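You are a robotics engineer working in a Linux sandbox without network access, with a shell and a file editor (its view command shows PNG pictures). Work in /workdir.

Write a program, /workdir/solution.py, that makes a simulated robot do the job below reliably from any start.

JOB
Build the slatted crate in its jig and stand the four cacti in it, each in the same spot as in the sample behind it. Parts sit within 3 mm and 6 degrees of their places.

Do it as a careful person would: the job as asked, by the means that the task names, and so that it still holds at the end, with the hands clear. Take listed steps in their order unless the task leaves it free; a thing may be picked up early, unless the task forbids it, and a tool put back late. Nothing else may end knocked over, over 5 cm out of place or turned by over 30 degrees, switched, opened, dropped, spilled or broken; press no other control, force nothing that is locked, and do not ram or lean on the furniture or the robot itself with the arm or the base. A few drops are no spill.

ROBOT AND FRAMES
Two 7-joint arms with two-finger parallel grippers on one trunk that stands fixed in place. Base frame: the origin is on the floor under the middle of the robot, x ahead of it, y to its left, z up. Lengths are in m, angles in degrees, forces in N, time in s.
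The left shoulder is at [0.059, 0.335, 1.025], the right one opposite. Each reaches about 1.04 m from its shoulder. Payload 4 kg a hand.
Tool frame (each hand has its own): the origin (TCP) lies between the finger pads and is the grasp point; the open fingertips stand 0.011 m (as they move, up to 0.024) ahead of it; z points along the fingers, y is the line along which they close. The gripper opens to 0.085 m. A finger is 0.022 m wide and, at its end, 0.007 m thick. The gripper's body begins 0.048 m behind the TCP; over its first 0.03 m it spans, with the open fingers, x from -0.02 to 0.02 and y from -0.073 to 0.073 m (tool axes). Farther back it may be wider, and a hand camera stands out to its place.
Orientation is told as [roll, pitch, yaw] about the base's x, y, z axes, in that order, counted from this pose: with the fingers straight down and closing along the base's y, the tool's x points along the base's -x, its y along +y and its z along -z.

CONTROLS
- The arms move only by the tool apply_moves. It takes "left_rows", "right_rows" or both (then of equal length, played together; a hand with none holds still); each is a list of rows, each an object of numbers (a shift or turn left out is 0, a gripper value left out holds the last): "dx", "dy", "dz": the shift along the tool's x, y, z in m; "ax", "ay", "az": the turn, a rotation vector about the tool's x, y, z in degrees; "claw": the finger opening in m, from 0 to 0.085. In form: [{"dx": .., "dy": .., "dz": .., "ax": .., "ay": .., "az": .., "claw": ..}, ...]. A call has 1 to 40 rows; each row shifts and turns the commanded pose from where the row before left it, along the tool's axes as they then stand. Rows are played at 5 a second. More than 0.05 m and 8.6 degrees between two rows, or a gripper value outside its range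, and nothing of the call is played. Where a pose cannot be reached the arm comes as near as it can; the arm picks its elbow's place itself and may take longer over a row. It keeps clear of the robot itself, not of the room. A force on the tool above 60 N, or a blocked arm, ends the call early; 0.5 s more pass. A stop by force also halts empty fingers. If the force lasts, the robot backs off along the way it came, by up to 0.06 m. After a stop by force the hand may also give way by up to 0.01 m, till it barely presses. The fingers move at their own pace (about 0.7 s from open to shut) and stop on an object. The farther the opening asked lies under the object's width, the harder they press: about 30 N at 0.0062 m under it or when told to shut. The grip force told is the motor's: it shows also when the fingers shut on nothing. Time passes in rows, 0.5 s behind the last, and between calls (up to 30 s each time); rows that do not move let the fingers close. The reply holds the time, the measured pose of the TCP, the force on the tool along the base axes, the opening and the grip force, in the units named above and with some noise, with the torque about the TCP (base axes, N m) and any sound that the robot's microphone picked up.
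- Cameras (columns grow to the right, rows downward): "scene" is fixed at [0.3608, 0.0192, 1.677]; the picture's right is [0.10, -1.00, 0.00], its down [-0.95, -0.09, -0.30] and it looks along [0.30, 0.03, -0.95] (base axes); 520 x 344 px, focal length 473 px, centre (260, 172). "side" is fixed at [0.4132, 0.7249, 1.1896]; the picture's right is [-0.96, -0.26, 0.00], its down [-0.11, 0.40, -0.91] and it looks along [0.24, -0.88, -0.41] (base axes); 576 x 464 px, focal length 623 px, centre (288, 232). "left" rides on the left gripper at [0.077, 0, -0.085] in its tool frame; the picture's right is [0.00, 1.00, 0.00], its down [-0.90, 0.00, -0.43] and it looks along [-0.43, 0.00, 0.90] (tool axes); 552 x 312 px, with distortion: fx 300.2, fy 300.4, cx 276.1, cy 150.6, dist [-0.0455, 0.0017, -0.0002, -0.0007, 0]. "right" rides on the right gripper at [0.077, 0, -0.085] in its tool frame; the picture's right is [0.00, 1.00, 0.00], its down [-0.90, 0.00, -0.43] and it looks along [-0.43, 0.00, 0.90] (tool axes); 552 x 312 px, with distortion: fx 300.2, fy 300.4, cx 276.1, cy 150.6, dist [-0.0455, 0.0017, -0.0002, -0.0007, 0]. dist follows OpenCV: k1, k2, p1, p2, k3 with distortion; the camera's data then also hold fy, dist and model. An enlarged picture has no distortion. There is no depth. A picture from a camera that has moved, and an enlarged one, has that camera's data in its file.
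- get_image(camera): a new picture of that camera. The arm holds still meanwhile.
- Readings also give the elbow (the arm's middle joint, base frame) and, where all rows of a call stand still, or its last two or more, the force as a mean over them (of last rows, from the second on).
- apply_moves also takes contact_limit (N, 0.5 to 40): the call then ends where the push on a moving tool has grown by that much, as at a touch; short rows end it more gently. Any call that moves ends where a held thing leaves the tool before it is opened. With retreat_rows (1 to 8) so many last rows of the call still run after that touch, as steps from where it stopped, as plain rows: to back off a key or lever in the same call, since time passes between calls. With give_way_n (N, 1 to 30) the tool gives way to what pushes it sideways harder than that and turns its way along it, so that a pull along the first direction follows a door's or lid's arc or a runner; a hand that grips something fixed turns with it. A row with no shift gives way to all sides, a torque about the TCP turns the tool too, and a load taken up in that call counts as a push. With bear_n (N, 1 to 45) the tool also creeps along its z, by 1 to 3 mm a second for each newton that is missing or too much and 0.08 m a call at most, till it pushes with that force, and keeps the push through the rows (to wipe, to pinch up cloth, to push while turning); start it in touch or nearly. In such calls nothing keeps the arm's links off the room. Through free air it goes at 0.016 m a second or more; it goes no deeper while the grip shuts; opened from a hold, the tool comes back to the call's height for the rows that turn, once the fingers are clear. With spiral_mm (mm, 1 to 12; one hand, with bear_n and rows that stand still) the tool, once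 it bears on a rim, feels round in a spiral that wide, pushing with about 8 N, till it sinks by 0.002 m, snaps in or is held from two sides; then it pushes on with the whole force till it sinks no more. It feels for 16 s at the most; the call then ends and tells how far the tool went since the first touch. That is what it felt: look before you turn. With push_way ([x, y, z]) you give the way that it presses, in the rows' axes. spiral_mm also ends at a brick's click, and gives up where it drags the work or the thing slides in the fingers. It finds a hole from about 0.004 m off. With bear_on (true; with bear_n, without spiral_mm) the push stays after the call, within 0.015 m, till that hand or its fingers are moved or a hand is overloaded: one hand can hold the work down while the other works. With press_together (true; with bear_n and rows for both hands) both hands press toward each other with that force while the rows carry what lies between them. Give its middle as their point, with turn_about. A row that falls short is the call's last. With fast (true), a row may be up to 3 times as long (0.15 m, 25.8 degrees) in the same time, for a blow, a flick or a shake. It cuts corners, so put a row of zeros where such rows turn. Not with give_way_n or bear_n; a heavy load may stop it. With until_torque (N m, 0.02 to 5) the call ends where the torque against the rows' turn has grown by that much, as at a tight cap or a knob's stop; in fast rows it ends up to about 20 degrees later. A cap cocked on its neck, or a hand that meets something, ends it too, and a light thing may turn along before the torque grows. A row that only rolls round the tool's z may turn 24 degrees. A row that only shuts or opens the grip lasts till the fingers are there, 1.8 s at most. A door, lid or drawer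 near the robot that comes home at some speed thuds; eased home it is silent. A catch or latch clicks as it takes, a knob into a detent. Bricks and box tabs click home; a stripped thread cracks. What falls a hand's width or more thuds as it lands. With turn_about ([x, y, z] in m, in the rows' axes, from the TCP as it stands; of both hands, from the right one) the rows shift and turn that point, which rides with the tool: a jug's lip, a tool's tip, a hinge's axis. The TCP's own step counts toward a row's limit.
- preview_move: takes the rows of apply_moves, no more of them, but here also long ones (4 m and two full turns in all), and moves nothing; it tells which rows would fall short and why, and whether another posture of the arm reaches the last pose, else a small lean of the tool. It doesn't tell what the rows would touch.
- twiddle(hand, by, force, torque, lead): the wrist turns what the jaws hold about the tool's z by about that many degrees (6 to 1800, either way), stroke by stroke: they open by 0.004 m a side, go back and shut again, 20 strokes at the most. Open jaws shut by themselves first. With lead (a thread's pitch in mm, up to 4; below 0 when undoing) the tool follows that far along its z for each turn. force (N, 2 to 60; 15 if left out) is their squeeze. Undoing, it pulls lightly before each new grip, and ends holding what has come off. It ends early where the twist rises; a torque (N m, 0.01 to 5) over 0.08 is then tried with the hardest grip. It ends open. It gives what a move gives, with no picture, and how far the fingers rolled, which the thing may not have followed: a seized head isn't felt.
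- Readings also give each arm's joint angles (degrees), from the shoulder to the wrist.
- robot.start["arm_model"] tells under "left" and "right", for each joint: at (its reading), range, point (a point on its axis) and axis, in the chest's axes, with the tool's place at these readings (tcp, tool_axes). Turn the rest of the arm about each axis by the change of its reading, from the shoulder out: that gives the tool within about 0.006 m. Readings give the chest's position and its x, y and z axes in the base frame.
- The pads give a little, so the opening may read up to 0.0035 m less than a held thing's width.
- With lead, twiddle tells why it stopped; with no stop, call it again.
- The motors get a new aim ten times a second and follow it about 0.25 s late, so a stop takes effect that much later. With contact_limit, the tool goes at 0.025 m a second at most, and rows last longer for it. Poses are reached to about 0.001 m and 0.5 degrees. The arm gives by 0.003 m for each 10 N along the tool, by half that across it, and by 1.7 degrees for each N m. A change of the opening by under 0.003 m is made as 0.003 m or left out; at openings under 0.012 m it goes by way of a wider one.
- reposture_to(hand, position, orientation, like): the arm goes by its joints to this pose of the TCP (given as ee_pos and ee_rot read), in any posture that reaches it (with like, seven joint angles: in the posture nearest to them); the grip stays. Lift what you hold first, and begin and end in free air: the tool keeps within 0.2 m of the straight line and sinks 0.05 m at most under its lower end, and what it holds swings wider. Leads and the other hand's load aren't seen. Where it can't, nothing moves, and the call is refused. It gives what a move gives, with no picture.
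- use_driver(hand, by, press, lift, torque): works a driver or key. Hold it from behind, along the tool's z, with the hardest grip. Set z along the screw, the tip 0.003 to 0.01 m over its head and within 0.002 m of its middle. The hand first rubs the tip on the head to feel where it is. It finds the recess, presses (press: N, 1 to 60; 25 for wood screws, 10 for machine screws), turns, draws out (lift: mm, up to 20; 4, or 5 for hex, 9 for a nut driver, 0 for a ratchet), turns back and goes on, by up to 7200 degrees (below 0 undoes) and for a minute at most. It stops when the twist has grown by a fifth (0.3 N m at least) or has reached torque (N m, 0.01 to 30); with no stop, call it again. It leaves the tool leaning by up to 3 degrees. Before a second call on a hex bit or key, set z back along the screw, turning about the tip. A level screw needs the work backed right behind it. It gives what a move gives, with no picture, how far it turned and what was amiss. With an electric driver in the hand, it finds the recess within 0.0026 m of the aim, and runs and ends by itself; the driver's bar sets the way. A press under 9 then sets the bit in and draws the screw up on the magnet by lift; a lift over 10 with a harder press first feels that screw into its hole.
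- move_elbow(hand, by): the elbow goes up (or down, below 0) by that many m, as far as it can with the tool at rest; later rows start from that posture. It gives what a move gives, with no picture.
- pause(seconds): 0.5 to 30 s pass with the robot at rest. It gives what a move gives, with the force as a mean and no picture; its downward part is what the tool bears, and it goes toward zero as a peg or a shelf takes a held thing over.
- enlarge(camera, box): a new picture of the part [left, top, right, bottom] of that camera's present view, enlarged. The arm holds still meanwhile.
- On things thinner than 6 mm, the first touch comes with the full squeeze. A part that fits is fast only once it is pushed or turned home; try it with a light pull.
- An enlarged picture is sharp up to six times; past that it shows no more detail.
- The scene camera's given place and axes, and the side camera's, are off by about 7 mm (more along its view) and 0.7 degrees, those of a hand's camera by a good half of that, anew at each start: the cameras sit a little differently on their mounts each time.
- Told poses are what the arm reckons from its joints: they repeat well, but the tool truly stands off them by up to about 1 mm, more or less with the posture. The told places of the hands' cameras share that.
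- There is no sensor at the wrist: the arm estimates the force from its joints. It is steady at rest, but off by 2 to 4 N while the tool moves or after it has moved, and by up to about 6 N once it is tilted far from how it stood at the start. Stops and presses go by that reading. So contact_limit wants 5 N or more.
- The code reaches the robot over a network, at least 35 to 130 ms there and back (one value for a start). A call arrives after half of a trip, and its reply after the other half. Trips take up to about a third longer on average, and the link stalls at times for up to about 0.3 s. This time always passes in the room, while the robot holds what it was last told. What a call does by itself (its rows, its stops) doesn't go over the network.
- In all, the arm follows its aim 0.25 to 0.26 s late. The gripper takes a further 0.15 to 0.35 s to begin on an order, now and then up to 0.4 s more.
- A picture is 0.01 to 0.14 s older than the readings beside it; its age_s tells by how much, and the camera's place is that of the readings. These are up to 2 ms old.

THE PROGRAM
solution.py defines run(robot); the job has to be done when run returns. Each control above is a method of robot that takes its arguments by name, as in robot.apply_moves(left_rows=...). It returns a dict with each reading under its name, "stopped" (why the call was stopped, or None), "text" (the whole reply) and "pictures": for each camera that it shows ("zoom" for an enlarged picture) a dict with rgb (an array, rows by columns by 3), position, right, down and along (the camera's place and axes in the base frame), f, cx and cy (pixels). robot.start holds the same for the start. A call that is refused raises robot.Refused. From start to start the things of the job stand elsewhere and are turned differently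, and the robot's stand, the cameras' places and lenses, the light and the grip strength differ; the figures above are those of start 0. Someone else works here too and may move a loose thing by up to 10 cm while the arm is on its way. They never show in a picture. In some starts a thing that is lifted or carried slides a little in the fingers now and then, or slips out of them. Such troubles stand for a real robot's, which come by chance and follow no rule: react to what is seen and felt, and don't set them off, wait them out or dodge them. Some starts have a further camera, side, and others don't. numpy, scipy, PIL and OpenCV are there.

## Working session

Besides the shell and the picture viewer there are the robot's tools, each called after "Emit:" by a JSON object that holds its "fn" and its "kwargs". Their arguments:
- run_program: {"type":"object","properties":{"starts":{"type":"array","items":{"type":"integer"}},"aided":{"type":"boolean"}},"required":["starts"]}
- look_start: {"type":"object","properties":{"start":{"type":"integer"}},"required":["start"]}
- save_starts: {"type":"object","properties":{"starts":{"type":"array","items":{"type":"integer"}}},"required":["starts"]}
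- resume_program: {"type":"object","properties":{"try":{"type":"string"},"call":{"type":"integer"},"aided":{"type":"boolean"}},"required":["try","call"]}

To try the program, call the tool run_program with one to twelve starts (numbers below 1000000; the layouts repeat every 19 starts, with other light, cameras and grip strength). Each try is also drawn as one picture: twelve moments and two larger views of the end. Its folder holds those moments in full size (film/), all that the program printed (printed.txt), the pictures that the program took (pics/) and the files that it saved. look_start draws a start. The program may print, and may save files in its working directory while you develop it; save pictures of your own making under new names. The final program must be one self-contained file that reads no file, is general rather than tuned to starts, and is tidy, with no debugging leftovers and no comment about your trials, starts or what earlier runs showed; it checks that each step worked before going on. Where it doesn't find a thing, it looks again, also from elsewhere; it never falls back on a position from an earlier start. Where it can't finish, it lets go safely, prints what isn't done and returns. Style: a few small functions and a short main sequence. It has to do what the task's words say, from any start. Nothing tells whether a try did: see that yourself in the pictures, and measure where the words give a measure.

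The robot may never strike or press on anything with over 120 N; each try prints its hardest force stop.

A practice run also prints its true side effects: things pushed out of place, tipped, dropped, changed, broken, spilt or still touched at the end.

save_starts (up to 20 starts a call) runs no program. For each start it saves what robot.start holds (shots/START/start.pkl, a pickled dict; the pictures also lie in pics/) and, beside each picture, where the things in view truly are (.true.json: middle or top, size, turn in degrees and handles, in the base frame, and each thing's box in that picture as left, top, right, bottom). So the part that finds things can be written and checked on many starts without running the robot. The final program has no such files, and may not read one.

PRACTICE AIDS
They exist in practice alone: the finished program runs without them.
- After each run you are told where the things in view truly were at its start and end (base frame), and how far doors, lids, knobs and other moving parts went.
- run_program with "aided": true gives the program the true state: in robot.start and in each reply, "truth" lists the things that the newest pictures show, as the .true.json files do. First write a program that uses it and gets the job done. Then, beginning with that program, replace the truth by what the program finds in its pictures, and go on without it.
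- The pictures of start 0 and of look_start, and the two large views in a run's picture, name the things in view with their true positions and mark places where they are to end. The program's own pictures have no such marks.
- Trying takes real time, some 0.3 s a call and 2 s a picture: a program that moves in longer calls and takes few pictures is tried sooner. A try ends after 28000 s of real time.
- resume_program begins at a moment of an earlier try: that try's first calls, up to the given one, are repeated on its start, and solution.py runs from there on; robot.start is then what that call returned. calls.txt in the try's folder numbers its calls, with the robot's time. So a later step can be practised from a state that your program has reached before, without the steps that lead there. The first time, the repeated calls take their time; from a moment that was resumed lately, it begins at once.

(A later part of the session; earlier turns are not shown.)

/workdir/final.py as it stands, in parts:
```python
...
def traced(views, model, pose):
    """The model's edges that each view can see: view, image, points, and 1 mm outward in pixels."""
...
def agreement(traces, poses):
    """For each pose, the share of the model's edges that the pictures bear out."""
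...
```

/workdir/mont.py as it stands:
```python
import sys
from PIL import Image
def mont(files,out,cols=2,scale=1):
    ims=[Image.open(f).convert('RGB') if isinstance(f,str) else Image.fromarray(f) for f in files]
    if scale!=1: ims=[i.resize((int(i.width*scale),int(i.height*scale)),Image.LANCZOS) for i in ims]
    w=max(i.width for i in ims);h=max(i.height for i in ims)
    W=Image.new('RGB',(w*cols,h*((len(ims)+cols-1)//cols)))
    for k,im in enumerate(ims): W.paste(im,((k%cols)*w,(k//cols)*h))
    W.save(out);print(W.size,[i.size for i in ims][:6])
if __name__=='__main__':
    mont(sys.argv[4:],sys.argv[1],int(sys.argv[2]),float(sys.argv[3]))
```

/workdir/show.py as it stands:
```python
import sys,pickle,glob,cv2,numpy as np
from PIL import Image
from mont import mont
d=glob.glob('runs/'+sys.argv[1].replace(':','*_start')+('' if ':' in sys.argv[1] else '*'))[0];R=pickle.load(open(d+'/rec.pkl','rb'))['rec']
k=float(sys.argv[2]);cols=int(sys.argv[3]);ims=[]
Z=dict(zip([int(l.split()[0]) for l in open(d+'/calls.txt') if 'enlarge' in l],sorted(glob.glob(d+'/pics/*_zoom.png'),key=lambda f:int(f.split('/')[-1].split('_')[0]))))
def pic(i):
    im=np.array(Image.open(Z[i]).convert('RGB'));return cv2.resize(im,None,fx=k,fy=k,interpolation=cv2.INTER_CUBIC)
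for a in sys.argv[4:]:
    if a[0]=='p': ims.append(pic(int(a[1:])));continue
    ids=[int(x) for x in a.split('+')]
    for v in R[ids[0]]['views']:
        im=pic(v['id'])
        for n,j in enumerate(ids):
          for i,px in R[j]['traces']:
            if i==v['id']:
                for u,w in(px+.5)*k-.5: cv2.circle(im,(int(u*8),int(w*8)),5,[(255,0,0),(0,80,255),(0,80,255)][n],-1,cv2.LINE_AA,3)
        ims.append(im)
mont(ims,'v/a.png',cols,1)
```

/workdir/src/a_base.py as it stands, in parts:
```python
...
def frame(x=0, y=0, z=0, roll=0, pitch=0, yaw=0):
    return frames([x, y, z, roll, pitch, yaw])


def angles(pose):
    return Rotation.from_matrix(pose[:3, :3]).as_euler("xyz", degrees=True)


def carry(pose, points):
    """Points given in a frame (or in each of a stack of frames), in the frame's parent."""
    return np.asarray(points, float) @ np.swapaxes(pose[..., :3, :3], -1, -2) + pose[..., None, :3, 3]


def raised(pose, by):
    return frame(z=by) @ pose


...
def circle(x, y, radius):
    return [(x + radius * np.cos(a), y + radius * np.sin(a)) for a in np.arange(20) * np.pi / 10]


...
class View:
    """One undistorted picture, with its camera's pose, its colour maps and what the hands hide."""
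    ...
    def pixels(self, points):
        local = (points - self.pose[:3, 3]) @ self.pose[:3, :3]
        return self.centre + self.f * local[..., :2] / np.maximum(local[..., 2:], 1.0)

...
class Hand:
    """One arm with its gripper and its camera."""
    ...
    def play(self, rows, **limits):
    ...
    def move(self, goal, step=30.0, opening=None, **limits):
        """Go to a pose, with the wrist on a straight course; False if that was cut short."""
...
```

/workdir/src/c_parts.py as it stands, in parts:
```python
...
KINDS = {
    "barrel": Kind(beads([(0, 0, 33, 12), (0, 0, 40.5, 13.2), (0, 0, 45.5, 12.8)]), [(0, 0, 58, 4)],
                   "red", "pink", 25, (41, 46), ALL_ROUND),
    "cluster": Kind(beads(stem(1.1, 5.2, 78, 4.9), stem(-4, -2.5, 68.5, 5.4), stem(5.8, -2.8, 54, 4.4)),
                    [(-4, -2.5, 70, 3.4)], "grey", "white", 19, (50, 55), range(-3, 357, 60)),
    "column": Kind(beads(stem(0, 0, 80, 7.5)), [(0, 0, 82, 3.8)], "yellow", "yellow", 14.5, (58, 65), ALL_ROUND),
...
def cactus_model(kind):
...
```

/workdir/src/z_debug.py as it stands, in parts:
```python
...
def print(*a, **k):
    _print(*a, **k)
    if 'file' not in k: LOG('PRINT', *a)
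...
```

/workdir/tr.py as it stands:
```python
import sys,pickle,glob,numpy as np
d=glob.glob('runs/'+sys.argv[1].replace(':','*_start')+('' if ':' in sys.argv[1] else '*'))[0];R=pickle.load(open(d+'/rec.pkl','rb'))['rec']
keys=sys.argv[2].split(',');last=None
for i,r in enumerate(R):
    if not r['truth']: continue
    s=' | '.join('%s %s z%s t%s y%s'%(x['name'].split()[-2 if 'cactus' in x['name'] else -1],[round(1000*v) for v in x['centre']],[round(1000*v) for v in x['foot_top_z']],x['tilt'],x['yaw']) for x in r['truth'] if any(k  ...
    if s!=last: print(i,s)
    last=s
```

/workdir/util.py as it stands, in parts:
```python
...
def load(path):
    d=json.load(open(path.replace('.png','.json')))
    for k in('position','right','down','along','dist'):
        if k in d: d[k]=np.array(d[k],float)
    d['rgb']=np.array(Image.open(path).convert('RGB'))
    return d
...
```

```bash
cd /workdir && grep -v " fit \|marks" runs/015_start7/log.txt | sed 's/stopped in row \([0-9]*\).*the force on the tool changed.*/STOP\1/' | cut -c1-230 | sed -n '7,140p'
```

```text
  151 plan side 0.9 right [  -0.     5.  -269.8] [  0.    5.  -90.1] 3 [628.5 -39.2 806.9] 0.1s
  170   L1 look_ov [123] side d [-0.9 -2.3 -0.   0.  -0.1 -0.4] 0.94 [ 732.6 -233.6  803.     0.    -0.1  -90.2] true [ 727. -235.  769.] top 803 yaw -90.0 tilt 0
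  174   #125 apply r 8 [ 732.1 -231.9  805.5] F [0.1, 0.7, 0.9] w 14.4 g 0.0   
  176   #126 apply r  [ 732.8 -232.1  805.5] F [1.6, 0.5, 0.9] w 3.3 g 28.8   
  196   L4 measure [132, 136] side d [-0.2  0.8 -7.1  0.   0.  -0.3] 0.88 [629.3 -38.6 817.6  -0.1   0.   90.2] true [635. -40. 785.] top 819 yaw 90.0 tilt 0
  197   L7 measure [138, 139] side d [ 0.3  0.2 -0.5  0.  -0.2 -0.1] 0.90 [628.3 -39.  824.7   0.1   0.2  89.5] true [634. -40. 792.] top 826 yaw 90.0 tilt 0
  202   #142 apply r 7 [629.3 -40.6 824.4] F [-0.6, 1.4, 2.5] w 3.0 g 28.7 STOP5
  203   L10 measure [144, 145] side d [ 0.1 -0.2  0.3  0.  -0.1  0.1] 0.90 [628.  -38.6 825.4  -0.   -0.   89.7] true [634. -39. 793.] top 826 yaw 90.0 tilt 0
  207   #148 apply r 7 [627.5 -40.  819.1] F [-1.3, 1.4, 1.2] w 3.0 g 28.9   
  209   #149 apply r 7 [628.  -40.2 816. ] F [-1.5, 0.6, 6.1] w 3.3 g 29.3   
  212   #151 apply r  [627.8 -40.1 816.1] F [-0.5, 1.5, -0.9] w 12.9 g 0.1   
  218 plan side 3.2 right [  0.   20.  -89.8] [  0.   20.  -90.1] 3 [728.5 -39.3 806.9] 0.0s
  225   L13 look_ov [160] side d [-0.2 -1.   0.3  0.   0.1 -0.4] 0.99 [ 781.9 -234.2  803.3    0.     0.1  -90.2] true [ 775. -235.  769.] top 803 yaw -90.0 tilt 0
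  229   #162 apply r 8 [ 781.3 -238.2  804.6] F [-3.0, 2.1, 2.2] w 12.9 g 0.1   
  231   #163 apply r  [ 781.4 -238.1  804.8] F [-2.5, 2.1, 2.6] w 3.0 g 29.4   
  248   L16 measure [169, 173] side d [ 0.4  0.5  0.4 -0.1 -0.2 -0.4] 0.97 [728.9 -40.1 825.8  -0.1  -0.3 -90.3] true [721. -41. 791.] top 825 yaw -90.0 tilt 0
  252   #176 apply r 7 [728.6 -42.4 810.7] F [-2.3, 3.3, 0.5] w 3.0 g 28.6   
  254   #177 apply r 7 [727.8 -42.4 809.9] F [-2.0, 2.7, 1.3] w 3.0 g 29.0 STOP6
  256   #178 apply r  [727.8 -42.5 809.8] F [-2.7, 3.3, 0.6] w 12.9 g 0.1   
  262 plan end slat 0.0 right [   0.    6. -180.] [  -0.     6.  -180.1] 3 [678.4 -97.2 757.4] 0.1s
  271   L19 look_ov [187] end slat d [-5.2 -2.2  0.5  0.   0.1 -0.4] 0.98 [625.8 109.8 745.    0.    0.1  -0.4] true [626. 109. 744.] top 754 yaw -90.0 tilt 0
  271 plan end slat 0.0 right [  -0.     5.9 -180.4] [  -0.     6.  -180.1] 3 [678.4 -97.2 757.4] 0.1s
  272   L20 look_ov [189] end slat d [-0.  -0.   0.3  0.   0.1  0.1] 0.99 [625.8 109.7 745.2   0.    0.2  -0.2] true [626. 109. 744.] top 754 yaw -90.0 tilt 0
  276   #191 apply r 8 [625.9 109.6 768.8] F [-0.4, 2.7, -0.7] w 12.9 g 0.0   
  277   #192 apply r  [626.  109.7 768.8] F [-0.7, 3.3, -0.9] w 3.0 g 28.9   
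  302   L23 measure [202, 206] end slat d [-0.8  0.3 -0.8 -0.4 -0.3 -0.7] 0.90 [564.  -97.5 862.1   0.5   0.3  -0.9] true [563. -98. 862.] top 872 yaw -90.0 tilt 0
  312   #211 apply r 7 [677.7 -96.7 784.9] F [-1.0, 3.8, 0.7] w 3.0 g 29.0   
  314   #212 apply r 7 [677.7 -96.7 782. ] F [-0.6, 3.8, 1.4] w 3.0 g 28.4 STOP7
  315   #213 apply r  [677.8 -96.7 781.9] F [-0.5, 3.8, 0.8] w 12.9 g 0.1   
  327 plan end slat 0.0 left [  0.   6. 180.] [ -0.    6.  179.9] 3 [678.6  18.8 757.4] 0.0s
  344   L26 look_ov [224] end slat d [-3.6 -3.   0.2 -0.   0.1  0.2] 0.99 [741.4 109.  744.7  -0.    0.1   0.2] true [740. 109. 744.] top 754 yaw -90.0 tilt 0
  344 plan end slat 0.0 left [  0.    5.9 180.2] [ -0.    6.  179.9] 3 [678.6  18.8 757.4] 0.0s
  345   L27 look_ov [226] end slat d [-0.2  0.1 -0.2 -0.  -0.1 -0.1] 0.99 [741.3 109.1 744.5  -0.   -0.    0.1] true [740. 109. 744.] top 754 yaw -90.0 tilt 0
  349   #228 apply l 8 [741.1 108.6 767.8] F [-3.5, -0.2, 0.0] w 14.4 g 0.0   
  350   #229 apply l  [741.1 108.9 768.3] F [-2.6, 2.0, 0.3] w 3.0 g 28.7   
  356   #232 apply l  [741.6 109.2 854.5] F [-1.4, -0.4, -1.2] w 0.0 g 26.0 stopped in row 5 (left hand): the held thing left the tool; the commanded pose is now the measured one stopped in row 5 (left hand): the held thing left t
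  356 PRINT end slat: it slipped out of the fingers
  356 plan end slat 0.0 left [  0.    6.  180.1] [ -0.    6.  179.9] 3 [678.6  18.8 757.4] 0.0s
  361   L28 look_ov [236] end slat d [-0.6  0.4 -0.1 -0.  -0.   0. ] 0.98 [740.7 109.5 744.5  -0.   -0.1   0.1] true [739. 109. 745.] top 754 yaw -90.0 tilt 1
  365   #238 apply l 8 [740.  108.4 768.1] F [-1.2, 0.2, 0.8] w 14.1 g 0.0   
  367   #239 apply l  [740.2 108.9 768.2] F [-1.3, 2.0, 0.6] w 3.3 g 29.1   
  391   L31 measure [249, 253] end slat d [-1.4  0.  -2.9 -0.   1.3  0.1] 0.49 [565.9  18.6 859.3  -0.   -1.1  -0.1] true [563.  18. 862.] top 872 yaw -90.0 tilt 0
  399   L34 measure [261, 262] end slat d [-0.   0.2  1.4  0.  -1.9 -0.1] 0.51 [563.   17.1 862.7   0.2   1.9   0.7] true [561.  17. 864.] top 875 yaw -89.0 tilt 1
  408   L37 measure [270, 271] end slat d [-2.4  0.2 -1.   0.   0.2 -0. ] 0.31 [566.3  17.9 862.1  -0.   -0.1   0.6] true [561.  17. 864.] top 874 yaw -89.0 tilt 0
  417   L40 measure [279, 280] end slat d [ 2.1 -0.   0.3 -0.   0.  -0. ] 0.47 [561.3  19.  863.8   0.1   0.1   0.2] true [558.  19. 866.] top 876 yaw -90.0 tilt 0
  427   #285 apply l 7 [676.4  17.8 785.4] F [0.9, -1.2, 0.2] w 3.0 g 29.1   
  429   #286 apply l 7 [677.2  17.7 781.4] F [0.7, -0.7, 4.7] w 3.0 g 28.6   
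  431   #288 apply l  [677.2  17.7 781.5] F [-0.1, -1.5, -0.4] w 12.9 g 0.0   
  443 plan end slat 0.4 right [   0.   12. -180.] [  -0.    12.  -180.1] 3 [678.4 -97.2 776.4] 0.1s
  460   L43 look_ov [299] end slat d [-5.2 -2.1  0.3  0.   0.1 -0.3] 0.98 [625.8 145.9 744.8   0.    0.1  -0.3] true [626. 145. 744.] top 754 yaw -90.0 tilt 0
  460 plan end slat 0.4 right [  -0.    11.9 -180.3] [  -0.    12.  -180.1] 3 [678.4 -97.2 776.4] 0.1s
  461   L44 look_ov [301] end slat d [ 0.2  0.1  0.1  0.   0.  -0. ] 0.99 [625.9 146.  744.9   0.    0.1  -0.3] true [626. 145. 744.] top 754 yaw -90.0 tilt 0
  465   #303 apply r 8 [625.6 145.5 768.3] F [-1.5, 3.4, -0.4] w 14.1 g 0.1   
  466   #304 apply r  [625.5 145.9 768.8] F [-1.6, 3.5, 0.3] w 3.3 g 28.6   
  491   L47 measure [314, 318] end slat d [ 0.7  0.9 -1.1 -0.1 -0.2 -0.4] 0.91 [563.8 -97.  860.1   0.1   0.1  -0.2] true [564. -97. 861.] top 871 yaw -90.0 tilt 0
  500   #323 apply r 7 [679.2 -96.1 804.4] F [-1.2, 1.8, 0.4] w 3.0 g 29.3   
  502   #324 apply r 7 [679.1 -96.3 800.2] F [-0.4, 0.9, 6.0] w 3.0 g 28.8   
  504   #326 apply r  [678.6 -96.5 800.5] F [-1.9, 1.1, 0.2] w 12.9 g 0.1   
  516 plan end slat 0.0 left [  0.   6. 180.] [ -0.    6.  179.9] 3 [678.6  18.8 776.4] 0.0s
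  532   L50 look_ov [337] end slat d [-3.7 -2.7  0.1 -0.   0.   0.3] 0.98 [741.3 145.3 744.6  -0.    0.    0.3] true [740. 145. 744.] top 754 yaw -90.0 tilt 0
  532 plan end slat 0.0 left [  0.    6.  180.3] [ -0.    6.  179.9] 3 [678.6  18.8 776.4] 0.0s
  533   L51 look_ov [339] end slat d [ 0.   0.  -0.   0.  -0.  -0.1] 0.99 [741.3 145.4 744.6   0.   -0.    0.2] true [740. 145. 744.] top 754 yaw -90.0 tilt 0
  537   #341 apply l 8 [741.4 145.9 767.3] F [-1.9, -0.7, 0.7] w 14.1 g 0.0   
  538   #342 apply l  [741.4 145.5 767.7] F [-2.1, -0.9, 0.8] w 3.0 g 29.2   
  543   #345 apply l  [741.2 145.6 846.1] F [-2.1, 0.1, -0.2] w 0.0 g 27.7 stopped in row 4 (left hand): the held thing left the tool; the commanded pose is now the measured one stopped in row 4 (left hand): the held thing left th
  543 PRINT end slat: it slipped out of the fingers
  543 plan end slat 0.0 left [ -0.    6.  180.2] [ -0.    6.  179.9] 3 [678.6  18.8 776.4] 0.0s
  549   L52 look_ov [349] end slat d [-1.4 -0.2 -0.  -0.  -0.  -0. ] 0.96 [739.9 145.2 744.6   0.   -0.    0.2] true [739. 145. 745.] top 754 yaw -90.0 tilt 0
  552   #351 apply l 8 [739.  145.2 767.7] F [-1.3, -0.6, 1.2] w 14.1 g 0.1   
  554   #352 apply l  [739.  145.2 768.1] F [-1.3, -0.6, 0.7] w 3.0 g 29.0   
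  578   L55 measure [362, 366] end slat d [-2.8 -0.1 -1.6  0.1 -0.9  0.1] 0.39 [566.8  18.8 862.1  -0.1   0.9   0.3] true [563.  19. 864.] top 873 yaw -90.0 tilt 0
  587   L58 measure [374, 375] end slat d [ 0.5  0.4  0.2  0.1  0.3 -0.1] 0.43 [564.4  18.2 862.6  -0.   -0.3   0.2] true [561.  18. 864.] top 874 yaw -90.0 tilt 1
  595   #380 apply l 7 [675.4  17.4 835.6] F [-2.9, 0.9, -1.0] w 3.0 g 29.1 STOP7
  600   L61 measure [386, 387] end slat d [ -0.9  -0.    1.6   0.  -10.1  -0. ] 0.43 [564.1  19.  863.7   0.   10.1   0.2] true [561.  19. 865.] top 881 yaw -90.0 tilt 9
  609   L64 measure [395, 396] end slat d [ 2.3  0.1 -0.3  0.1  0.4 -0. ] 0.63 [562.   17.9 860.8  -0.2  -0.    0.6] true [561.  18. 862.] top 872 yaw -90.0 tilt 1
  618   #401 apply l 7 [675.2  17.8 801.6] F [-0.1, -0.3, -0.6] w 3.0 g 29.0   
  620   #402 apply l 7 [675.6  17.9 798. ] F [-0.8, -0.6, 5.1] w 3.0 g 29.0   
  622   #404 apply l  [675.4  17.9 798.2] F [-1.0, -0.8, -1.0] w 12.9 g 0.1   
  634 plan end slat 0.6 left [  0.  15. 180.] [ -0.   15.  179.9] 3 [678.4 -97.2 795.4] 0.0s
  640   L67 look_ov [413] end slat d [-2.6 -2.7  0.  -0.   0.   0.1] 0.99 [628.4 181.3 744.5  -0.    0.    0.1] true [626. 181. 744.] top 754 yaw -90.0 tilt 0
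  644   #415 apply l 8 [628.7 180.8 768.7] F [-2.2, -0.8, -1.4] w 12.9 g 0.0   
  646   #416 apply l  [628.7 180.9 768.8] F [-1.9, -0.4, -1.3] w 3.0 g 28.4   
  671   L70 measure [426, 430] end slat d [-0.6  0.4 -0.8  0.1 -0.8  0.2] 0.57 [563.3 -97.4 861.5  -0.2   0.9   0.1] true [561. -97. 862.] top 872 yaw -90.0 tilt 0
  678   #435 apply l 7 [679.  -97.8 823.1] F [-0.9, 0.1, 0.3] w 3.0 g 28.5   
  681   #436 apply l 7 [680.  -98.5 818.8] F [-0.2, -0.2, 6.4] w 3.0 g 28.9   
  683   #438 apply l  [679.5 -98.5 818. ] F [-1.0, -1.2, 0.2] w 12.9 g 0.1   
  694 plan end slat 0.0 left [  0.   6. 180.] [ -0.    6.  179.9] 3 [678.6  18.8 795.4] 0.0s
  702   L73 look_ov [447] end slat d [-3.8 -2.7  0.2 -0.   0.1  0.3] 0.99 [741.2 181.3 744.7  -0.    0.1   0.3] true [740. 181. 744.] top 754 yaw -90.0 tilt 0
  702 plan end slat 0.0 left [  0.    5.9 180.3] [ -0.    6.  179.9] 3 [678.6  18.8 795.4] 0.0s
  703   L74 look_ov [449] end slat d [ 0.1 -0.2 -0.1  0.  -0.  -0.2] 0.99 [741.4 181.  744.7   0.    0.    0.1] true [740. 181. 744.] top 754 yaw -90.0 tilt 0
  707   #451 apply l 8 [741.4 181.7 768. ] F [-0.2, -0.9, 0.6] w 12.9 g 0.2   
  708   #452 apply l  [741.4 181.5 768.8] F [-0.5, -1.2, 1.2] w 3.0 g 28.9   
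  710   #453 apply l  [741.8 181.6 778.9] F [-0.9, -2.0, 0.1] w 0.0 g 27.7 stopped in row 6 (left hand): the held thing left the tool; the commanded pose is now the measured one stopped in row 6 (left hand): the held thing left th
  710 PRINT end slat: it slipped out of the fingers
  710 plan end slat 0.0 left [ -0.    6.  180.1] [ -0.    6.  179.9] 3 [678.6  18.8 795.4] 0.0s
  712   L75 look_ov [455] end slat d [-0.2  0.1 -0.1  0.  -0.   0.1] 0.99 [741.2 181.1 744.6   0.   -0.    0.2] true [740. 181. 745.] top 754 yaw -90.0 tilt 0
  716   #457 apply l 8 [741.2 181.3 768.3] F [-1.4, -0.6, 0.8] w 14.1 g 0.0   
  717   #458 apply l  [741.2 181.2 768.3] F [-1.4, -0.5, 0.8] w 3.0 g 28.5   
  742   L78 measure [468, 472] end slat d [-2.3 -0.1 -0.3  0.  -3.2  0.1] 0.54 [565.7  18.9 862.4  -0.    3.3  -0.1] true [562.  19. 863.] top 872 yaw -90.0 tilt 0
  750   L81 measure [480, 481] end slat d [ 0.4  0.  -1.1  0.   2.6 -0. ] 0.55 [563.1  16.5 861.2  -0.   -2.5   0.3] true [560.  16. 862.] top 874 yaw -90.0 tilt 3
  759   L84 measure [489, 490] end slat d [ 0.2  0.1  0.6  0.  -0.1 -0.1] 0.57 [563.9  18.  861.8  -0.1   0.5   0.4] true [561.  18. 863.] top 872 yaw -90.0 tilt 0
  767   #495 apply l 7 [677.6  17.9 838.5] F [-0.4, -0.3, -0.3] w 3.0 g 29.0 STOP5
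  772   L87 measure [501, 502] end slat d [-0.4 -0.3 -0.2  0.1 -4.7  0. ] 0.48 [563.1  17.6 863.3  -0.4   4.5   0.9] true [560.  17. 865.] top 877 yaw -89.0 tilt 4
  781   L90 measure [510, 511] end slat d [ 0.2  0.3  0.2  0.1 -0.1 -0. ] 0.50 [564.1  17.6 861.9   0.    0.4   0.4] true [561.  17. 863.] top 873 yaw -90.0 tilt 0
  789   #516 apply l 7 [675.9  17.6 821.7] F [-1.4, -0.4, -1.8] w 3.0 g 28.5   
  791   #517 apply l 7 [676.4  17.4 817.6] F [-1.4, 0.3, 3.9] w 3.0 g 28.6   
  794   #519 apply l  [676.   17.2 817.5] F [-1.2, -0.1, -1.2] w 12.9 g 0.0   
  805 plan barrel cactus 3.4 right [ -0.   -0.  -89.4] [  -0.     0.  -180.1] 25 [661.  -16.2 738.9] 6.4s
  825   L93 look_ov [530] barrel cactus d [-0.6 -6.3  0.   0.  -0.   0.8] 0.56 [529.9 -97.5 730.    0.   -0.    1.4] true [529. -92. 760.] top 789 yaw 3.0 tilt 0
  825 plan barrel cactus 3.4 right [  0.    0.  -88.6] [  -0.     0.  -180.1] 25 [661.  -16.2 738.9] 6.7s
  833   L94 look_ov [532] barrel cactus d [ 0.4 -0.1  0.  -0.   0.   0.1] 0.45 [530.3 -97.6 730.   -0.    0.    1.5] true [529. -92. 760.] top 789 yaw 3.0 tilt 0
  838   #534 apply r 8 [529.9 -97.9 788.4] F [-1.4, 3.1, 2.3] w 35.9 g 0.1   
  840   #535 apply r  [530.6 -97.5 788.7] F [-1.3, 2.8, 2.0] w 25.5 g 33.3   
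  862   L97 measure [541, 545] barrel cactus d [ 0.7 -0.3  1.3 -0.1 -4.  -0.7] 0.22 [657.5 -16.4 815.8  -4.    0.3 -90.6] true [669. -18. 845.] top 875 yaw -85.0 tilt 2
  862 PRINT barrel cactus: it cannot be seen in the hand
  862 PRINT Not done: the barrel cactus is not in its place
  878 real time 877
```

```bash
cd /workdir && python3 show.py 015:7 1.2 2 23 31 37 55 && cp v/a.png v/b.png && python3 show.py 015:7 1.2 2 93 94 97
```

```text
(1324, 1512) [(662, 378), (662, 378), (662, 378), (662, 378), (662, 378), (662, 378)]
(1324, 756) [(662, 378), (662, 378), (662, 378), (662, 378)]
```

View /workdir/v/b.png

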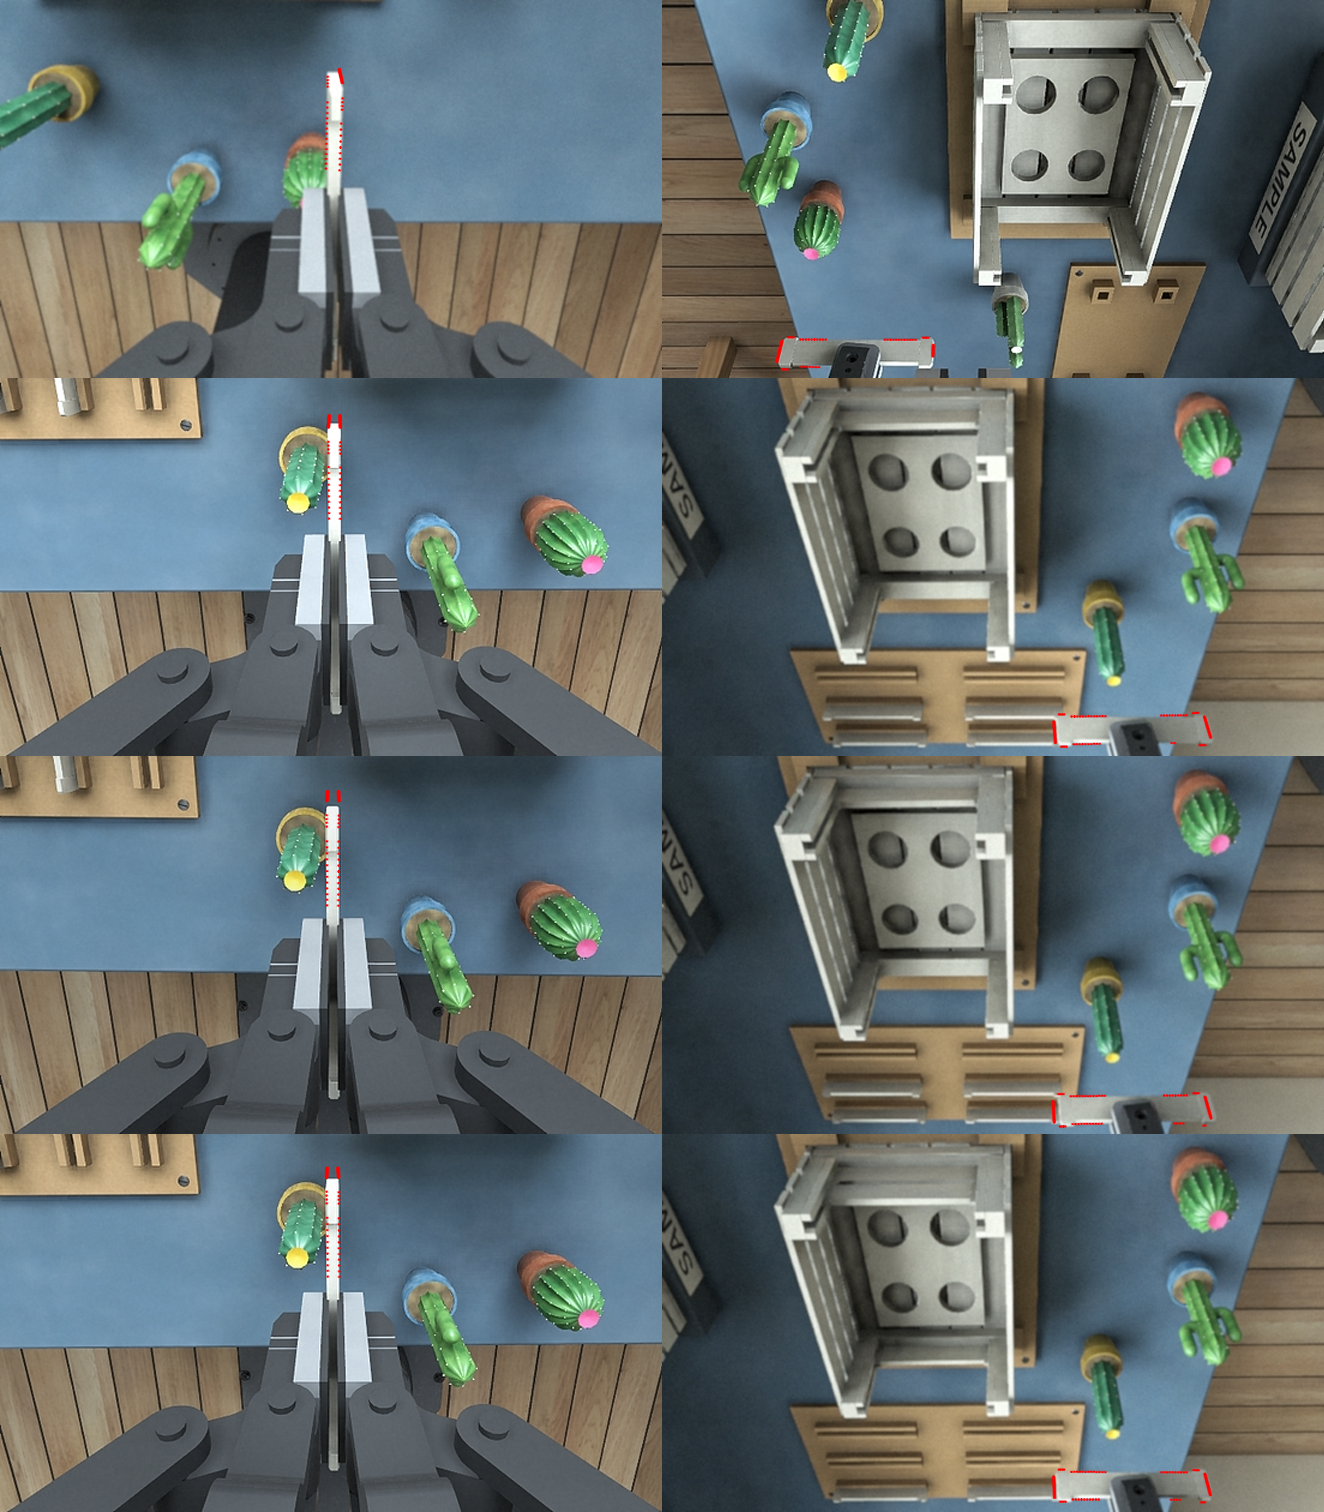

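View /workdir/v/a.png

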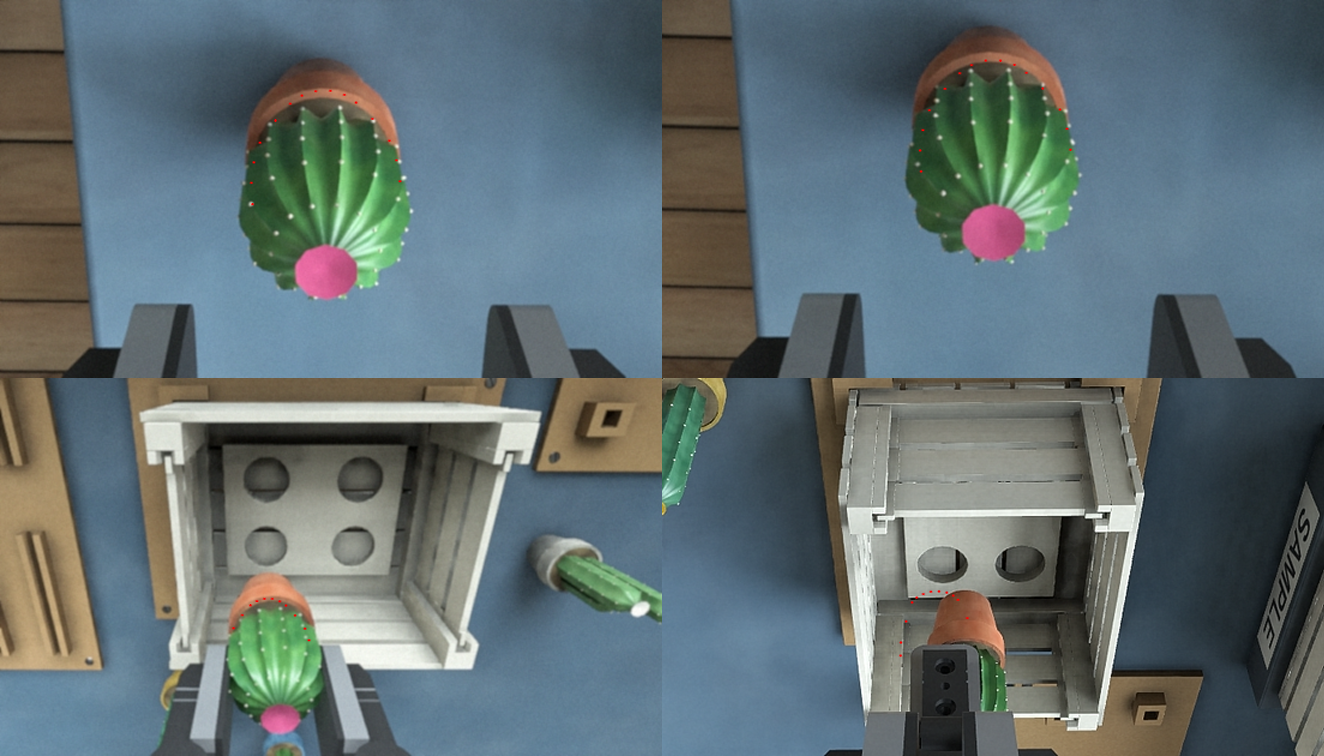

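```bash
cd /workdir && cat dv.py; cat > rv.py <<'EOF'
# rebuild views of a recorded run for offline tests
import glob,pickle,numpy as np,cv2
from PIL import Image
from dv import *
class Run:
    def __init__(s,name):
        s.d=glob.glob('runs/'+name.replace(':','*_start'))[0]; D=pickle.load(open(s.d+'/rec.pkl','rb')); s.rec=D['rec']; s.fits=D['fits']
        s.Z=dict(zip([int(l.split()[0]) for l in open(s.d+'/calls.txt') if 'enlarge' in l],sorted(glob.glob(s.d+'/pics/*_zoom.png'),key=lambda f:int(f.split('/')[-1].split('_')[0]))))
    def view(s,v):
        t=v['told']; pic=dict(rgb=np.array(Image.open(s.Z[v['id']]).convert('RGB')),right=t[:3,0],down=t[:3,1],along=t[:3,2],position=t[:3,3]/1000,f=v['f'],cx=v['centre'][0]+.5,cy=v['centre'][1]+.5)
        o=View(pic,inv(t)@v['pose'],v['hands']); o.id=v['id']; return o
    def views(s,i): return [s.view(v) for v in s.rec[i]['views']]
def draw(view,model,poses,k=1.5,r=9):
    im=cv2.resize(view.rgb.astype(np.uint8),None,fx=k,fy=k,interpolation=cv2.INTER_CUBIC)
    for pose,c in zip(poses,[(255,0,0),(0,60,255),(255,255,0)]):
        for _,_,pts,_ in traced([view],model,pose):
            for u,w in (view.pixels(carry(pose,pts))+.5)*k-.5: cv2.circle(im,(int(u*8),int(w*8)),r,c,-1,cv2.LINE_AA,3)
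    return im
def six(p): return np.round(np.r_[p[:3,3],angles(p)],1)
EOF
cat > t20.py <<'EOF'
from rv import *
from mont import mont
r=Run('015:7');v=r.views(93)[0];m=cactus_model(KINDS['barrel'])
p=r.rec[93]['pose'];g=r.rec[93]['guess']
print([ (len(t[2])) for t in traced([v],m,g)], agreement(list(traced([v],m,g)),np.array([g,p])))
mont([draw(v,m,[p,g],1.5,12),np.dstack([cv2.resize(v.colours[c],None,fx=1.5,fy=1.5) for c in('red','green','pink')]).__mul__(255).astype('u1')],'v/a.png',2,1)
EOF
python3 t20.py
```

```text
import pickle,sys,time,os
for f in ('a_base','b_vision','c_parts','d_survey','e_job'):
    if os.path.exists(f'/workdir/src/{f}.py'): exec(open(f'/workdir/src/{f}.py').read())
from mont import mont
np.set_printoptions(precision=2,suppress=True,linewidth=150)
def mk(d,mount=np.eye(4)):
    T=d['told']
    v=View(dict(right=T[:3,0],down=T[:3,1],along=T[:3,2],position=T[:3,3]/1000,f=d['f'],cx=d['centre'][0]+.5,cy=d['centre'][1]+.5,rgb=d['rgb']),mount,[])
    v.free=d['free']
    if 'pose' in d: v.pose=d['pose'].copy()
    return v
def over(v,model,pose,k=1,col=(255,0,0),im=None):
    if im is None: im=cv2.resize(v.rgb.astype('u1'),None,fx=k,fy=k,interpolation=cv2.INTER_CUBIC)
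    for _,_,pts,out in traced([v],model,pose):
        for u,w in (v.pixels(carry(pose,pts))+.5)*k-.5:
            cv2.circle(im,(int(round(u*8)),int(round(w*8))),6,col,-1,cv2.LINE_AA,3)
    return im
def six(p): return np.r_[p[:3,3],angles(p)]
[15] [-0.13  0.56]
(1656, 472) [(828, 472), (828, 472)]
```

View /workdir/v/a.png

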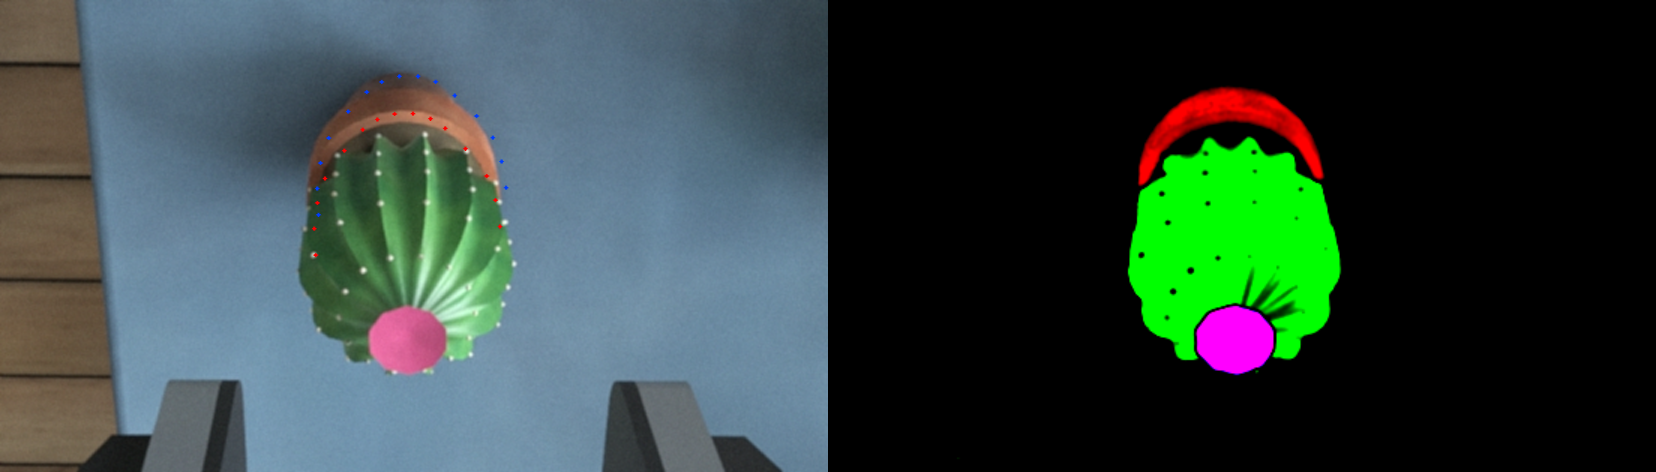

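```bash
cd /workdir && grep "marks" runs/015_start14/log.txt | head -8; cat > solution.py <<'EOF'
import numpy as np
from scipy.spatial.transform import Rotation
def show(tag, r):
    print(tag, r['right_ee_pos'], r['right_ee_rot'], r['right_wrist_force'], r['right_gripper_width'], r['stopped'], '|', [l[:500] for l in r['text'].split('\n') if l.strip() and not l.startswith(('time','left_','right_','chest','right joints'))], r['time'])
def truth(robot):
    r=robot.get_image(camera='left'); print([(x['centre'],x['foot_top_z'],x['tilt'],x['yaw']) for x in r.get('truth',[]) if 'side' in x['name'] or 'floor' in x['name']])
def run(robot):
    show('start', robot.start)
    R=Rotation.from_euler('xyz',robot.start['right_ee_rot'],degrees=True).as_matrix()@np.diag([-1,1,-1])
    d=R.T@[0,0,-1]
    row=lambda s: dict(dx=float(d[0]*s),dy=float(d[1]*s),dz=float(d[2]*s))
    truth(robot)
    show('spiral', robot.apply_moves(right_rows=[{'dx':0.0}]*2, bear_n=9, spiral_mm=3, push_way=list(map(float,d))))
    truth(robot)
    show('open', robot.apply_moves(right_rows=[{'claw':0.013},{'dx':0.0}]))
    show('up', robot.apply_moves(right_rows=[row(-0.006)]*3+[{'dx':0.0}]))
    truth(robot)
EOF
```

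```text
   83   L0 survey [53, 54] marks d [ 0.7 -0.  -0.   0.   0.   0.2] 0.98  
  181   L2 sight [133] marks d [-0.  -0.  -0.2 -0.   0.   0.1] 0.79  
  186   L3 sight [137] marks d [-0.5  1.1 -0.4 -0.  -0.   0. ] 0.46  
  192   L5 sight [142] marks d [ 0.3 -0.6  0.1 -0.   0.  -0. ] 0.80  
  192   L6 sight [143] marks d [-0.3  0.5 -0.4 -0.   0.  -0.1] 0.48  
  198   L8 sight [148] marks d [ 0.2 -0.2 -0.1 -0.   0.   0. ] 0.79  
  198   L9 sight [149] marks d [-0.4  0.6 -0.3 -0.  -0.  -0.1] 0.53  
  203   L11 sight [154] marks d [ 0.1 -0.4 -0.1 -0.   0.   0. ] 0.76  
```

Emit:
{"fn": "resume_program", "kwargs": {"try": "015_start14", "call": 176, "aided": true}}

```text
start 14: the program ran to its end; ended at 233 s after 6 calls; force stops 0; side effects: none; picture: runs/016_start14/film.png
truly, at the start (base frame, m): slatted crate side middle [0.726, -0.185, 0.769], turned -90.0 degrees; slatted crate side middle [0.774, -0.185, 0.769], turned -90.0 degrees; eared end slat middle [0.626, 0.231, 0.744], turned -90.0 degrees; eared end slat middle [0.626, 0.195, 0.744], turned -90.0 degrees; eared end slat middle [0.626, 0.159, 0.744], turned -90.0 degrees; eared end slat middle [0.74, 0.231, 0.744], turned -90.0 degrees; eared end slat middle [0.74, 0.195, 0.744], turned -90.0 degrees; eared end slat middle [0.74, 0.159, 0.744], turned -90.0 degrees; big potted barrel cactus middle [0.683, -0.199, 0.76], turned -130.0 degrees; big potted cluster cactus middle [0.687, -0.108, 0.77], turned 166.0 degrees; big potted saguaro cactus middle [0.765, -0.073, 0.777], turned -170.0 degrees; big potted column cactus middle [0.555, 0.095, 0.772], turned 87.0 degrees; dresser cornice middle [0.537, 0.4, 0.739], turned -90.0 degrees; dresser shelf middle [0.601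, 0.385, 0.748], turned -90.0 degrees; dresser shelf middle [0.659, 0.385, 0.748], turned -90.0 degrees; plate rack middle [0.74, 0.385, 0.787], turned -90.0 degrees
truly, at the end (base frame, m): slatted crate side middle [0.631, 0.01, 0.774], turned 90.0 degrees; slatted crate side middle [0.774, -0.185, 0.769], turned -90.0 degrees; eared end slat middle [0.626, 0.231, 0.744], turned -90.0 degrees; eared end slat middle [0.626, 0.195, 0.744], turned -90.0 degrees; eared end slat middle [0.626, 0.159, 0.744], turned -90.0 degrees; eared end slat middle [0.74, 0.231, 0.744], turned -90.0 degrees; eared end slat middle [0.74, 0.195, 0.744], turned -90.0 degrees; eared end slat middle [0.74, 0.159, 0.744], turned -90.0 degrees; big potted barrel cactus middle [0.683, -0.199, 0.76], turned -130.0 degrees; big potted cluster cactus middle [0.687, -0.108, 0.77], turned 166.0 degrees; big potted saguaro cactus middle [0.765, -0.073, 0.777], turned -170.0 degrees; big potted column cactus middle [0.555, 0.095, 0.772], turned 87.0 degrees; crate floor middle [0.677, 0.01, 0.742], turned -90.0 degrees; finished sample crate middle [0.883, -0.094, 0.792], turned -106.0 degrees; dresser shelf middle [0.601, 0.385, 0.748], turned -90.0 degrees; dresser shelf middle [0.659, 0.385, 0.748], turned -90.0 degrees
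start [0.6293, 0.0106, 0.8179] [-0.4, 6.6, 90.1] [-1.2, -0.9, 0.7] 0.0029 stopped in row 5 (right hand): the force on the tool changed by as much as was asked; the commanded pose now lies on the row's line, as far along as the tool got | ["stopped in row 5 (right hand): the force on the tool changed by as much as was asked; the commanded pose now lies on the row's line, as far along as the tool got"] 223.6
[([0.636, 0.01, 0.782], [0.748, 0.816], 0, 90.0), ([0.774, -0.185, 0.769], [0.735, 0.803], 0, -90.0), ([0.679, 0.01, 0.742], [0.736, 0.748], 0, -90.0)]
spiral [0.6255, 0.0115, 0.8104] [-1.1, 6.6, 89.8] [-1.2, -0.8, 2.2] 0.0029 stopped in row 2 (right hand): it sank and bears again, or is held from two sides; the commanded pose is now the measured one | ['the right tool went since the first touch: [-0.0041, 0.0008, -0.0074]', 'stopped in row 2 (right hand): it sank and bears again, or is held from two sides; the commanded pose is now the measured one'] 229.7
[([0.633, 0.011, 0.775], [0.741, 0.809], 1, 90.0), ([0.774, -0.185, 0.769], [0.735, 0.803], 0, -90.0), ([0.677, 0.011, 0.742], [0.736, 0.748], 0, -90.0)]
open [0.6255, 0.0115, 0.8103] [-1.1, 6.7, 89.8] [-1.1, -0.5, 1.9] 0.0127 None | [] 231.3
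up [0.6253, 0.0112, 0.8286] [-1.1, 6.6, 89.8] [0.0, 0.9, -0.4] 0.0127 None | [] 232.7
[([0.631, 0.01, 0.774], [0.739, 0.808], 5, 90.0), ([0.774, -0.185, 0.769], [0.735, 0.803], 0, -90.0), ([0.677, 0.01, 0.742], [0.736, 0.748], 0, -90.0)]
```

```bash
cd /workdir && cat src/a_base.py > solution.py && cat >> solution.py <<'EOF'
def run(robot):
    np.set_printoptions(precision=2,suppress=True,linewidth=200)
    st=robot.start
    class R:
        def __getattr__(s,n): return getattr(robot,n)
    h=Hand.__new__(Hand); h.robot=robot; h.name='right'; h.side=-1; h.reading=st; h.load=None
    def err(g): 
        return np.r_[(h.pose-g)[:3,3], Rotation.from_matrix(h.pose[:3,:3]@g[:3,:3].T).as_rotvec(degrees=True)]
    g0=raised(h.pose,35)
    for rep in range(2):
        g=frame(0,6*rep,0)@g0
        for dz,n,kw in ((0,5,{}),(-12,4,{}),(-15,1,{}),(-18,1,dict(contact_limit=7)),(-19,3,dict(contact_limit=7))):
            for i in range(n):
                h.move(raised(g,dz),4,**kw); print(dz,kw and 'c' or '',err(raised(g,dz)))
    print('zeros')
    for i in range(4):
        h.play([{'dx':0.0}]*2); print(err(raised(g,dz)))
EOF
```

```text
(no output)
```

Emit:
{"fn": "resume_program", "kwargs": {"try": "015_start14", "call": 176}}

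```text
start 14: the program ran to its end; ended at 259 s after 32 calls; force stops 0; side effects: crate wall is still touched; picture: runs/017_start14/film.png
truly, at the start (base frame, m): slatted crate side middle [0.726, -0.185, 0.769], turned -90.0 degrees; slatted crate side middle [0.774, -0.185, 0.769], turned -90.0 degrees; eared end slat middle [0.626, 0.231, 0.744], turned -90.0 degrees; eared end slat middle [0.626, 0.195, 0.744], turned -90.0 degrees; eared end slat middle [0.626, 0.159, 0.744], turned -90.0 degrees; eared end slat middle [0.74, 0.231, 0.744], turned -90.0 degrees; eared end slat middle [0.74, 0.195, 0.744], turned -90.0 degrees; eared end slat middle [0.74, 0.159, 0.744], turned -90.0 degrees; big potted barrel cactus middle [0.683, -0.199, 0.76], turned -130.0 degrees; big potted cluster cactus middle [0.687, -0.108, 0.77], turned 166.0 degrees; big potted saguaro cactus middle [0.765, -0.073, 0.777], turned -170.0 degrees; big potted column cactus middle [0.555, 0.095, 0.772], turned 87.0 degrees; dresser cornice middle [0.537, 0.4, 0.739], turned -90.0 degrees; dresser shelf middle [0.601, 0.385, 0.748], turned -90.0 degrees; dresser shelf middle [0.659, 0.385, 0.748], turned -90.0 degrees; plate rack middle [0.74, 0.385, 0.787], turned -90.0 degrees
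truly, at the end (base frame, m): slatted crate side middle [0.637, 0.016, 0.798], turned 90.0 degrees; slatted crate side middle [0.774, -0.185, 0.769], turned -90.0 degrees; eared end slat middle [0.626, 0.231, 0.744], turned -90.0 degrees; eared end slat middle [0.626, 0.195, 0.744], turned -90.0 degrees; eared end slat middle [0.626, 0.159, 0.744], turned -90.0 degrees; eared end slat middle [0.74, 0.231, 0.744], turned -90.0 degrees; eared end slat middle [0.74, 0.195, 0.744], turned -90.0 degrees; eared end slat middle [0.74, 0.159, 0.744], turned -90.0 degrees; big potted barrel cactus middle [0.683, -0.199, 0.76], turned -130.0 degrees; big potted cluster cactus middle [0.687, -0.108, 0.77], turned 166.0 degrees; big potted saguaro cactus middle [0.765, -0.073, 0.777], turned -170.0 degrees; big potted column cactus middle [0.555, 0.095, 0.772], turned 87.0 degrees; crate floor middle [0.679, 0.01, 0.742], turned -90.0 degrees; finished sample crate middle [0.883, -0.094, 0.792], turned -106.0 degrees; dresser shelf middle [0.659, 0.385, 0.748], turned -90.0 degrees; dresser shelf middle [0.601, 0.385, 0.748], turned -90.0 degrees
0  [-0.1  0.7  0.1  0.   0.   0. ]
0  [-0.1 -0.4 -0.1  0.   0.   0. ]
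0  [ 0.3   0.04  0.4   0.1   0.   -0.  ]
0  [-0.1  0.4  0.   0.   0.   0. ]
0  [-0.1 -0.5 -0.1  0.   0.   0. ]
-12  [-0.3  0.  -0.8  0.   0.   0. ]
-12  [-0.3  0.   0.9  0.   0.   0. ]
-12  [ 0.7  0.  -0.5  0.   0.   0. ]
-12  [-0.2   0.24 -0.    0.1   0.   -0.  ]
-15  [0.  0.3 0.3 0.  0.  0. ]
-18 c [-0.1 -0.7  0.1  0.   0.   0. ]
-19 c [-0.4  0.1  0.1  0.   0.   0. ]
-19 c [ 0.8  0.5 -0.2  0.   0.   0. ]
-19 c [-0.4 -0.9 -0.5  0.   0.   0. ]
0  [-0.1  1.1  0.5  0.   0.   0. ]
0  [ 0.  -0.2  0.4  0.   0.   0. ]
0  [-0.2 -0.2 -0.8  0.   0.   0. ]
0  [ 0.8 -0.2 -0.1  0.   0.   0. ]
0  [-0.6 -0.1  0.6  0.   0.   0. ]
-12  [-0.4  0.2 -0.1  0.   0.   0. ]
-12  [0.8 0.3 0.  0.  0.  0. ]
-12  [-0.2  0.   0.2  0.   0.   0. ]
-12  [-0.3  0.1  0.   0.   0.   0. ]
-15  [-0.3  0.1  0.   0.   0.   0. ]
-18 c [ 0.9 -0.7 -0.2  0.   0.   0. ]
-19 c [-0.4  0.4  0.   0.   0.   0. ]
-19 c [-0.3  0.3  0.1  0.   0.   0. ]
-19 c [ 0.7 -0.6 -0.2  0.   0.   0. ]
zeros
[ 0.7 -0.5 -0.1  0.   0.   0. ]
[ 0.7 -0.5 -0.1  0.   0.   0. ]
[ 0.7 -0.5 -0.1  0.   0.   0. ]
[ 0.7 -0.5 -0.1  0.   0.   0. ]
```

```bash
cd /workdir && python3 show.py 015:14 1.6 2 22+20+21 && grep "marks" runs/015_start14/log.txt | awk '{print $2,$4,$7,$8,$9,$10,$NF}' | tr '\n' ';'; python3 tr.py 015:14 floor
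```

```text
(1766, 504) [(883, 504), (883, 504)]
L0 [53, d [ 0.7 -0. 0.98;L2 [133] [-0. -0. -0.2 -0. 0.79;L3 [137] [-0.5 1.1 -0.4 -0. 0.46;L5 [142] [ 0.3 -0.6 0.1 0.80;L6 [143] [-0.3 0.5 -0.4 -0. 0.48;L8 [148] [ 0.2 -0.2 -0.1 0.79;L9 [149] [-0.4 0.6 -0.3 -0. 0.53;L11 [154] [ 0.1 -0.4 -0.1 0.76;L12 [155] [-0.3 0.6 -0.2 -0. 0.50;L14 [160] [ 0.7 0.2 -0. 0.76;L15 [161] [ 0.1 1.2 -0.3 0.46;L17 [166] [ 0.7 0.4 0. 0.76;L18 [167] [-0. 1.2 -0.4 -0. 0.46;L20 [172] [ 0.7 0.5 -0.1 0.78;L21 [173] [-0.1 1.3 -0.2 -0. 0.47;L23 [178] [ 0.7 0.5 -0.3 0.78;L24 [179] [ 0.1 1.3 -0.2 0.46;L26 [184] [ 0.5 0.8 0. 0.80;L27 [185] [ 0.1 1.4 -0.3 0.43;L29 [190] [ 0.7 0.5 -0. 0.80;L30 [191] [ 0.1 1.4 -0.2 0.41;0 floor [678, 10, 742] z[736, 748] t0 y-90.0
5 floor [678, 9, 742] z[736, 748] t0 y-90.0
14 floor [679, 10, 742] z[736, 748] t0 y-90.0
```

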